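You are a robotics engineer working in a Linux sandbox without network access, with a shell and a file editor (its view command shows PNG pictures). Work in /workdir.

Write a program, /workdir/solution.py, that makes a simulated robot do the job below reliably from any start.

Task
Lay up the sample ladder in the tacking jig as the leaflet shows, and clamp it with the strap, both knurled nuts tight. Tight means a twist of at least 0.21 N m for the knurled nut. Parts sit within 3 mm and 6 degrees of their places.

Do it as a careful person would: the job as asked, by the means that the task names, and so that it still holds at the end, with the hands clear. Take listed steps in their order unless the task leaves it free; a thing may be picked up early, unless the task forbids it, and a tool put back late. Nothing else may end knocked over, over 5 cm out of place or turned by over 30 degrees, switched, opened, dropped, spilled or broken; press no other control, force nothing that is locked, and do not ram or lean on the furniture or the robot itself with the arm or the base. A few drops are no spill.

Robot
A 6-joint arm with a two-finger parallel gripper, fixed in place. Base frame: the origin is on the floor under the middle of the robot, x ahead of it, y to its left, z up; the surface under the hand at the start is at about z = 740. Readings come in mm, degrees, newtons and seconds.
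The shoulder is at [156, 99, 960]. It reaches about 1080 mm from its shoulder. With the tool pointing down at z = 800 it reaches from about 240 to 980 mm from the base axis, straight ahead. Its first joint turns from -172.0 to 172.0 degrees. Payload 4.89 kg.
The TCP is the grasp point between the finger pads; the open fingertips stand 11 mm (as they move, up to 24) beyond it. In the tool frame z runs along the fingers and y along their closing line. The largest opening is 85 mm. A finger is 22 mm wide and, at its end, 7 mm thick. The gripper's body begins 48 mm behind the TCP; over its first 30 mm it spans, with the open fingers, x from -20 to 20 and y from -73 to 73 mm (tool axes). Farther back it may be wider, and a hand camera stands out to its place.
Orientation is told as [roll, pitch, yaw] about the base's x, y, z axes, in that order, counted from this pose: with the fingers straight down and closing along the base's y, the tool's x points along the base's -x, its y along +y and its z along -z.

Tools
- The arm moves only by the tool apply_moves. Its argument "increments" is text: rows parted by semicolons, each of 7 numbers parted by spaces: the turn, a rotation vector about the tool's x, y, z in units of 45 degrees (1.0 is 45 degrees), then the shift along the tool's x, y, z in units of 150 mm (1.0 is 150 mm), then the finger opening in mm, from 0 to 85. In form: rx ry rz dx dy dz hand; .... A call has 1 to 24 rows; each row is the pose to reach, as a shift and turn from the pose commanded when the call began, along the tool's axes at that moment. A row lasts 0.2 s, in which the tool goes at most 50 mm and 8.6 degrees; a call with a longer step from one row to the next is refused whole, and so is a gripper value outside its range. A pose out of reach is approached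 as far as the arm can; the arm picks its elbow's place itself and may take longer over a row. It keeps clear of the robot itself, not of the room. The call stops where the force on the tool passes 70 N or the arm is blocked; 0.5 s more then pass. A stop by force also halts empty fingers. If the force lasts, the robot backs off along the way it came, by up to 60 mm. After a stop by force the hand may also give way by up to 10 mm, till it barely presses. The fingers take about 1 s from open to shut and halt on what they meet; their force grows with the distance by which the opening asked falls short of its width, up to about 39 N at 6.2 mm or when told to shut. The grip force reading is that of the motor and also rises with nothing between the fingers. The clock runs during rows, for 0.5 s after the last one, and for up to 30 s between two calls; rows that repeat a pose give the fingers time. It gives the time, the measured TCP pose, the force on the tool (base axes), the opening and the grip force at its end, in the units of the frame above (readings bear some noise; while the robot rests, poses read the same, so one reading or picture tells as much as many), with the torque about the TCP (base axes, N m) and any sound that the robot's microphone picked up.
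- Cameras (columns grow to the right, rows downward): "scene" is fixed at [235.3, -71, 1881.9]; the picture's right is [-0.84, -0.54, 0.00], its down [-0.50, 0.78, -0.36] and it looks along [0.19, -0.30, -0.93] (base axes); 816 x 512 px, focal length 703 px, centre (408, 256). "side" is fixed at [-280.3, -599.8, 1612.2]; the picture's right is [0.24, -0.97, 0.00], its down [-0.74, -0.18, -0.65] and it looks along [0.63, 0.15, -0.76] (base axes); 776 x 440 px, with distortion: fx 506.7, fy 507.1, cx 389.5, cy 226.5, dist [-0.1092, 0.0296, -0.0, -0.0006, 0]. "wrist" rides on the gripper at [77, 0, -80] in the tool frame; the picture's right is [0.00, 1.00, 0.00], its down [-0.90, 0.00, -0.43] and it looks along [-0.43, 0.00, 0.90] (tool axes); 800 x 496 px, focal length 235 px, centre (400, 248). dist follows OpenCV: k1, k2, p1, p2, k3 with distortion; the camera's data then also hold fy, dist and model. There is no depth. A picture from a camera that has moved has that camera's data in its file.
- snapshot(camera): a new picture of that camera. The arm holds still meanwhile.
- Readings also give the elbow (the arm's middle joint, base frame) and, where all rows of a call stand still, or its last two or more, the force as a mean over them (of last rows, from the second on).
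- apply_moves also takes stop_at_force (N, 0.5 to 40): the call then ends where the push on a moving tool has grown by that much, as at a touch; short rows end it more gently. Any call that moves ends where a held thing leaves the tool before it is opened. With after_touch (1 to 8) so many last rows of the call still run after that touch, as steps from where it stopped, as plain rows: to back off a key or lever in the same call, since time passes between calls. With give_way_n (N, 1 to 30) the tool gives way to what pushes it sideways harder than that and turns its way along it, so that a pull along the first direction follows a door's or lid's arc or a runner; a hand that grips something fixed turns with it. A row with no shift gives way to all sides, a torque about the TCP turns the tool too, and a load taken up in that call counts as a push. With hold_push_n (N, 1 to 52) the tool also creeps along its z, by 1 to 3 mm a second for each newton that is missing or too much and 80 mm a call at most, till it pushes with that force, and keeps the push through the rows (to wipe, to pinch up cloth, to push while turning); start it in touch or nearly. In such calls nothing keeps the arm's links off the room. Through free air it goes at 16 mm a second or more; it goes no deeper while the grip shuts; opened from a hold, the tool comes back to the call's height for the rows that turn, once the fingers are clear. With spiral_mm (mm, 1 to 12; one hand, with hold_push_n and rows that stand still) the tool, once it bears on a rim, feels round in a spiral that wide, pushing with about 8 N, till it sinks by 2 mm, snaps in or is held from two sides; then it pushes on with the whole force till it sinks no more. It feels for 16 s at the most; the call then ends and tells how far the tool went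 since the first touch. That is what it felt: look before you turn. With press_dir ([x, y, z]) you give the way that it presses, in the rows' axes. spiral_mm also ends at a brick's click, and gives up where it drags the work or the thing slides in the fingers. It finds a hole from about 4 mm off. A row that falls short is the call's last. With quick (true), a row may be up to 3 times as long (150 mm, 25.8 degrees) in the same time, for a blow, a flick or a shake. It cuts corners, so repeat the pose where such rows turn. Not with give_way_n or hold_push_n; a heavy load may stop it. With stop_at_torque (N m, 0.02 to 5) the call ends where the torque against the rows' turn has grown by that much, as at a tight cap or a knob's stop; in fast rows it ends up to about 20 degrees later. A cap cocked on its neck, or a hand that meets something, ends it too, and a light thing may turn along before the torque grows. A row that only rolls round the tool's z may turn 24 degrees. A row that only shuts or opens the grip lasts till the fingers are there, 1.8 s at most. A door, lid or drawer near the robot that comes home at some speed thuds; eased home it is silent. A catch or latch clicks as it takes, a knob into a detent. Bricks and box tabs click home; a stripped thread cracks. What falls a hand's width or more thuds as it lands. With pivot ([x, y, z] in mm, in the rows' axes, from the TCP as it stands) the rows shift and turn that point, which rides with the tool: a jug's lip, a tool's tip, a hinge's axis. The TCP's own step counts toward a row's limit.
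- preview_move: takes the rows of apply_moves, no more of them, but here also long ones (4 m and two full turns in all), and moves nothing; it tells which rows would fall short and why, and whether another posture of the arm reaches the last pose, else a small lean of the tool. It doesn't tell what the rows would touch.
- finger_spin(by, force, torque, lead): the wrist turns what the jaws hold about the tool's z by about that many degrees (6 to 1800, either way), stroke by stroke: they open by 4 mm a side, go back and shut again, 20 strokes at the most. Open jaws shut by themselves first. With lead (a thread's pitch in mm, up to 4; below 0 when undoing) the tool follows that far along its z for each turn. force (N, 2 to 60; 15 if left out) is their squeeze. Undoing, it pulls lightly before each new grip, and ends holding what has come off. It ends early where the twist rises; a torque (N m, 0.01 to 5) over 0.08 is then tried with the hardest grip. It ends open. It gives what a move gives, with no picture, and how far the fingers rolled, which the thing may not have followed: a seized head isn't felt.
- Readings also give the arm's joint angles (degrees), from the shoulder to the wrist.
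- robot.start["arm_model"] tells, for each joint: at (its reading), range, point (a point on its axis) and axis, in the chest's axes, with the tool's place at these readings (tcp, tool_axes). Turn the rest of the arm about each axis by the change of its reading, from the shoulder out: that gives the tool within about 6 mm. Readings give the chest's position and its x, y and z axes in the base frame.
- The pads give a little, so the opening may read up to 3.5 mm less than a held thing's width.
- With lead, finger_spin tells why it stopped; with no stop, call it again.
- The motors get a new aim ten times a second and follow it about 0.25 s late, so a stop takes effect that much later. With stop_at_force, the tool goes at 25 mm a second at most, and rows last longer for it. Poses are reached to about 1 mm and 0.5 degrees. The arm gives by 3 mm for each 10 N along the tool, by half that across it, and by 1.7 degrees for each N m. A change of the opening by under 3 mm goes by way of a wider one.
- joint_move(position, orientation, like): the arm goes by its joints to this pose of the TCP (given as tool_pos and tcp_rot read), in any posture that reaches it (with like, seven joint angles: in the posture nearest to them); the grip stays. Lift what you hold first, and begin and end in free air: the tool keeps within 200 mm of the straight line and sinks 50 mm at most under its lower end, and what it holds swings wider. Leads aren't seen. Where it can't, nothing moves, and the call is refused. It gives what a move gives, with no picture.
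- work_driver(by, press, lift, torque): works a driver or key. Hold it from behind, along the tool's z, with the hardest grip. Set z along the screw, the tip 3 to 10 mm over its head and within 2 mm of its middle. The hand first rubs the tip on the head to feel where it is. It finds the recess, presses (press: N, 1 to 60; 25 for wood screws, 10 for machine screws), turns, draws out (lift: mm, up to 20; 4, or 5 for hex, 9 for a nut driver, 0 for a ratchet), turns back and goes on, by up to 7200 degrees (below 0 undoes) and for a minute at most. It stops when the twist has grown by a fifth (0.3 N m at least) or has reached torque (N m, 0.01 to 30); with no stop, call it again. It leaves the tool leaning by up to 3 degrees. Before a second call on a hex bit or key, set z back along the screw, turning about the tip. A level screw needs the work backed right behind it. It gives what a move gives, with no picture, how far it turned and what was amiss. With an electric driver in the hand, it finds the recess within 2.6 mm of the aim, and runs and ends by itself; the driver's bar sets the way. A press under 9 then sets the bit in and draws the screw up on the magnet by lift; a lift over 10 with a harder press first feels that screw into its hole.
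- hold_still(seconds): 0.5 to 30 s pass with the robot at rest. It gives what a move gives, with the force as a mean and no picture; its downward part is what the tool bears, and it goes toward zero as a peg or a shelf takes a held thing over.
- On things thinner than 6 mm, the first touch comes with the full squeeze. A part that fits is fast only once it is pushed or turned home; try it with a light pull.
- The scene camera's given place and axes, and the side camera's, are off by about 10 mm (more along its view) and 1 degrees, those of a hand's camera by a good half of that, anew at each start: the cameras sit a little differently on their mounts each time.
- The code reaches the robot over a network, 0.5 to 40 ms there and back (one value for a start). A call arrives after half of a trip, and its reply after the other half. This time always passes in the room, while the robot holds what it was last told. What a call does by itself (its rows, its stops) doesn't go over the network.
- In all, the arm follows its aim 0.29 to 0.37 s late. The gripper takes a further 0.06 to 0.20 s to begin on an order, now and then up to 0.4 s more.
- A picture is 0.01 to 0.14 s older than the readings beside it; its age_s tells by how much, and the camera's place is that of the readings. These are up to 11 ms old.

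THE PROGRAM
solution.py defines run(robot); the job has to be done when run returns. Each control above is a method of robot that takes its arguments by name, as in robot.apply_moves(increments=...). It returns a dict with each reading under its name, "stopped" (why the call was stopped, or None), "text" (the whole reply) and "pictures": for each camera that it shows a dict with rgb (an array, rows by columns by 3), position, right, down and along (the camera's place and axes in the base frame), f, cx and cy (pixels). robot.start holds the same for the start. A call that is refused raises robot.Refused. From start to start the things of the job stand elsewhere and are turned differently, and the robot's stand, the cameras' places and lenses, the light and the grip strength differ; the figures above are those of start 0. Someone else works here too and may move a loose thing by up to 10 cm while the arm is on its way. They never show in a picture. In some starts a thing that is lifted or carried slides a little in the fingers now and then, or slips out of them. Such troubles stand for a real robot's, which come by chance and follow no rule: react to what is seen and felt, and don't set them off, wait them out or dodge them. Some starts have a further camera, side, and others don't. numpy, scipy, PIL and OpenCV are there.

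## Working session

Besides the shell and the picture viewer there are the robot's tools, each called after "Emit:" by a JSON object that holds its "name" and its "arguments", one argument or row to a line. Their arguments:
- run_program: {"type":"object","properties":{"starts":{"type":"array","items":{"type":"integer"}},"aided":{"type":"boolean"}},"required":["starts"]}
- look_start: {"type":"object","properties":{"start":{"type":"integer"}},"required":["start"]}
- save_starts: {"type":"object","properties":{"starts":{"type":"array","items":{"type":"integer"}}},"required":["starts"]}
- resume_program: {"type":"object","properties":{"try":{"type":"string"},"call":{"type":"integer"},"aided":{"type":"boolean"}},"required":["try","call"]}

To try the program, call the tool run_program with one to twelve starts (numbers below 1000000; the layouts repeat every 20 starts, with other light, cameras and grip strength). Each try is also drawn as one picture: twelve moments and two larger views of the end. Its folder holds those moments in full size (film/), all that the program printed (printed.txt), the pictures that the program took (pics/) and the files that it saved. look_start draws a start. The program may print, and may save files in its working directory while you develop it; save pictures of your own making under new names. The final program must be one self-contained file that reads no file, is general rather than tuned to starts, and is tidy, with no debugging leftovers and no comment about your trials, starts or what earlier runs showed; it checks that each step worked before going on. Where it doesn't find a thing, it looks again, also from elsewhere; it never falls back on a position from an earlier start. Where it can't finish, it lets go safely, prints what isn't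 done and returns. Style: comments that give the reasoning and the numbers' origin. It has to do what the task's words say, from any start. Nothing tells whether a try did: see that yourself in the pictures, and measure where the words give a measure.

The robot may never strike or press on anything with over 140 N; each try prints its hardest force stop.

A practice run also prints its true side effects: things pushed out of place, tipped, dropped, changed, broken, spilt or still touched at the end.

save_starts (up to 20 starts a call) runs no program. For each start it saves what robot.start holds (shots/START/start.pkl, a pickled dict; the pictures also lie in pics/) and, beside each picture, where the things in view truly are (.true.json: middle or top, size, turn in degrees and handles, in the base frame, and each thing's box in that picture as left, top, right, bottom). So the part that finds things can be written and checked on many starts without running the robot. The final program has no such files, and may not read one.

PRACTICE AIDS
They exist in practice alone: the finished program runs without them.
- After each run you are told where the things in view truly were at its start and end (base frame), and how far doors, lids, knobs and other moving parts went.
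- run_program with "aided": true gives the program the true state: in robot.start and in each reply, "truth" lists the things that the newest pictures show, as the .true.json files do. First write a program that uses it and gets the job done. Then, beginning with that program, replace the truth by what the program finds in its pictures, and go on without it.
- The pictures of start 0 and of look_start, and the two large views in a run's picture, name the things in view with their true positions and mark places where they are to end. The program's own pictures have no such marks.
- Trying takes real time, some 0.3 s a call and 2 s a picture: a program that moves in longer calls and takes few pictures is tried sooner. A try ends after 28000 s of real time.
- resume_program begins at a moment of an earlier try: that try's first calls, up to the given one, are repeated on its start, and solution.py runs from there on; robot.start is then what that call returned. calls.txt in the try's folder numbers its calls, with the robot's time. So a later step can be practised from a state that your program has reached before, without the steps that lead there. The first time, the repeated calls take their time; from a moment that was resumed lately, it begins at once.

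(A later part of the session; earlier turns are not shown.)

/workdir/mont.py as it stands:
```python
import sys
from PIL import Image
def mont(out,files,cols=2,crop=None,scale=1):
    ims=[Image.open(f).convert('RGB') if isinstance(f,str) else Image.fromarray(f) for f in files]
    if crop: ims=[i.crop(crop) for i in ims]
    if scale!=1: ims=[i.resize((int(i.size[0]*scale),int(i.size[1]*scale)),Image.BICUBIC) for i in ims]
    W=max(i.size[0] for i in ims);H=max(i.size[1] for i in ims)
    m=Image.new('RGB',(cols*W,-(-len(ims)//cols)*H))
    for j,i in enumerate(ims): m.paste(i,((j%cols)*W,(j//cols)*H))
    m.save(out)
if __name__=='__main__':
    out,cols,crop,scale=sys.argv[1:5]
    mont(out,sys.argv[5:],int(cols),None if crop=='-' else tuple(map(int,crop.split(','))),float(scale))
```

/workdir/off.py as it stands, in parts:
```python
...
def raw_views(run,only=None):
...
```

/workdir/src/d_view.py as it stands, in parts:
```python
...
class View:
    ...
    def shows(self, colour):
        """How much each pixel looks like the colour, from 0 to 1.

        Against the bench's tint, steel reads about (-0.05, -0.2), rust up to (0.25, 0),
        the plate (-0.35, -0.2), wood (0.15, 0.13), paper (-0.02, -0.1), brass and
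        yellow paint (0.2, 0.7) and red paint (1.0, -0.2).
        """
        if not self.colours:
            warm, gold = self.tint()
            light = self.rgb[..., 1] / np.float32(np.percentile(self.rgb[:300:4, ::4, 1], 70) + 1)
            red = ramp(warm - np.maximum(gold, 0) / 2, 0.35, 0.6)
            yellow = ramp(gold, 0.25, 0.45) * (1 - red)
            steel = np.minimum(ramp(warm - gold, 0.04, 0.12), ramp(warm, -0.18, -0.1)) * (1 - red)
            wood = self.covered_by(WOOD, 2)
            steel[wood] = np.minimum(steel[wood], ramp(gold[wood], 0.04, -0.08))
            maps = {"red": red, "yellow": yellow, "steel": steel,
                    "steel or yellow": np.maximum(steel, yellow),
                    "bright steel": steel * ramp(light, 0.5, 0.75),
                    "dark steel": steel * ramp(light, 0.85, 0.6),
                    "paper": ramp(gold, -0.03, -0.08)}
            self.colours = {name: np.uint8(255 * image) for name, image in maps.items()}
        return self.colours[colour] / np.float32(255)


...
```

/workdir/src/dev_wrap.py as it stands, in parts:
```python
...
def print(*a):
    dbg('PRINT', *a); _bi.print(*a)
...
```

View /tmp/m.png

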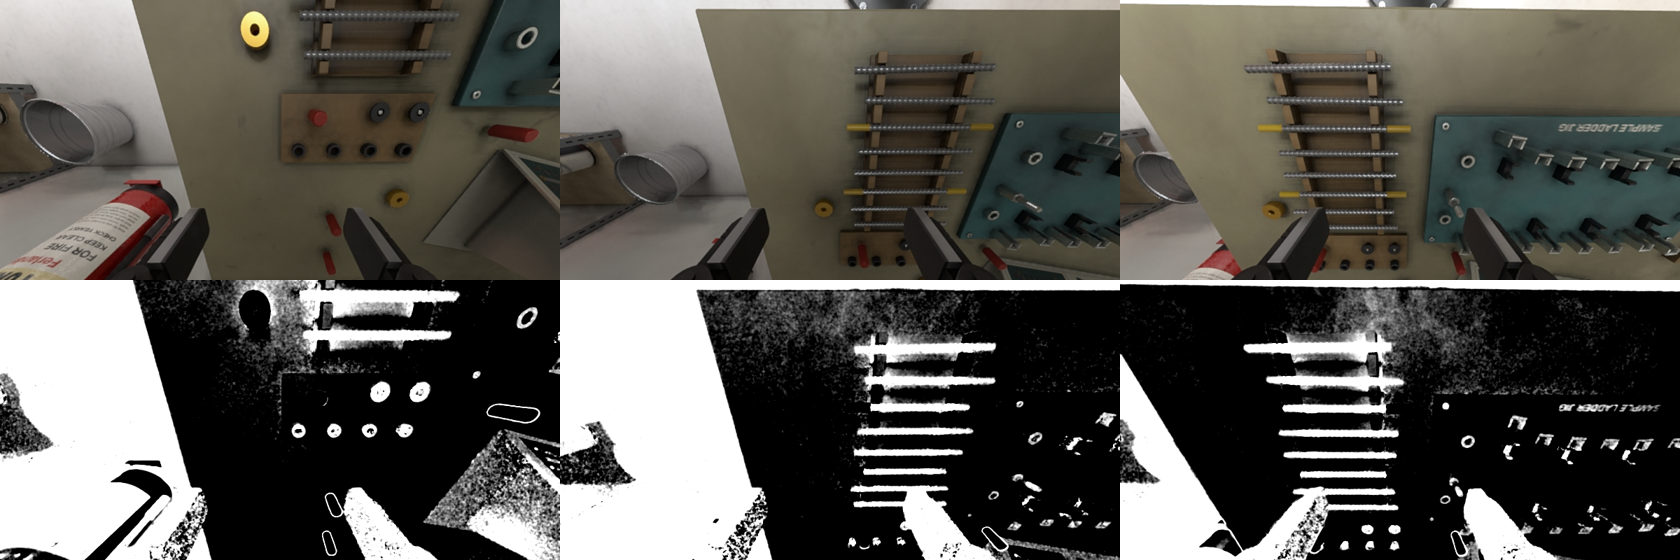

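```bash
cd /workdir && sed -i 's/ramp(gold\[wood\], 0.04, -0.08)/ramp(gold[wood], -0.04, -0.14)/; s/ramp(warm - gold, 0.04, 0.12)/ramp(warm - gold, 0.04, 0.13)/' src/d_view.py && awk '/== nut/{f=1} f' runs/004_start0/log.txt | grep -E "spin|stop_at" | cut -c1-420; python3 - <<'E'
import pickle,sys
sys.path.insert(0,'/workdir')
from off import *
v,R,arm=raw_views('006_start16',lambda k,n:False); print(arm.links,arm.side_step,arm.wrist_step,arm.tool_length,arm.column)
E
```

```text
320 apply_moves {'stop_at_force': 4} t 440.3 [-194.88    0.6   831.2 ] [-0.2  0.  89.9] F [ 3.  -0.6 -0.4] M [ 0.02 -0.06  0.  ] g 29.3 39.2 stopped in row 7: the force on the tool changed by as much as was asked; the commanded pose now lies on the row's line, as far along as the tool got ["stopped in row 7: the force on the tool changed by as much as was asked; the commanded pose now lies on the row's line, as far a
322 finger_spin {'by': 1800, 'lead': 1.25, 'torque': 0.35, 'force': 15} t 505.7 [-194.95    0.11  827.8 ] [ -0.4  -0.2 -50.2] F [ 0.  -0.2  0. ] M [-0.04  0.02  0.02] g 43.9 0.0  ['fingers rolled: 1040.0', 'strokes: 7']
323 finger_spin {'by': 1800, 'lead': 1.25, 'torque': 0.35, 'force': 15} t 569.0 [-195.02    0.18  825.1 ] [  0.1   0.6 -50.1] F [-0.3  0.1  0. ] M [ 0.04 -0.01 -0.01] g 43.9 0.0  ['fingers rolled: 900.0', 'strokes: 6']
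324 finger_spin {'by': 1800, 'lead': 1.25, 'torque': 0.35, 'force': 15} t 628.4 [-194.67   -0.17  821.7 ] [ 0.5  0.4 21.2] F [-0.1  0.2  0. ] M [ 0.01 -0.03 -0.02] g 43.9 0.1 the twist at the wrist rose to the torque asked for ['fingers rolled: 666.0', 'strokes: 6', 'stopped: the twist at the wrist rose to the torque asked for']
339 apply_moves {'stop_at_force': 4} t 645.7 [194.81   0.45 836.6 ] [-0.2 -0.2 90.1] F [-0.5 -0.2  3.3] M [ 0.03 -0.01  0.  ] g 29.3 38.6 stopped in row 4: the force on the tool changed by as much as was asked; the commanded pose now lies on the row's line, as far along as the tool got ["stopped in row 4: the force on the tool changed by as much as was asked; the commanded pose now lies on the row's line, as far alon
341 finger_spin {'by': 1800, 'lead': 1.25, 'torque': 0.35, 'force': 15} t 711.5 [196.15   0.94 836.  ] [  0.   -0.1 -90.1] F [ 0.  -0.1  0.2] M [ 0.02 -0.01 -0.04] g 44.1 0.0  ['fingers rolled: 1080.0', 'strokes: 7']
342 finger_spin {'by': 1800, 'lead': 1.25, 'torque': 0.35, 'force': 15} t 774.5 [195.94   1.44 836.7 ] [  0.    0.2 -90.4] F [-0.   0.1  0.2] M [ 0.02 -0.01 -0.02] g 44.1 0.1  ['fingers rolled: 900.0', 'strokes: 6']
343 finger_spin {'by': 1800, 'lead': 1.25, 'torque': 0.35, 'force': 15} t 839.2 [195.52   2.29 837.2 ] [  0.3   0.3 -90.8] F [0.  0.1 0. ] M [ 0.03  0.01 -0.01] g 46.4 0.1  ['fingers rolled: 900.0', 'strokes: 6']
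344 finger_spin {'by': 1800, 'lead': 1.25, 'torque': 0.35, 'force': 15} t 902.7 [196.29   1.79 835.7 ] [  0.8  -0.3 -90.5] F [0.2 0.1 0.1] M [-0.01  0.01  0.  ] g 44.1 0.1  ['fingers rolled: 900.0', 'strokes: 6']
[np.float64(424.9982337042478), np.float64(392.0596849071214)] 134.0256 100.06391999999998 241.99616 [ 60.   -0.1 959.9]
```

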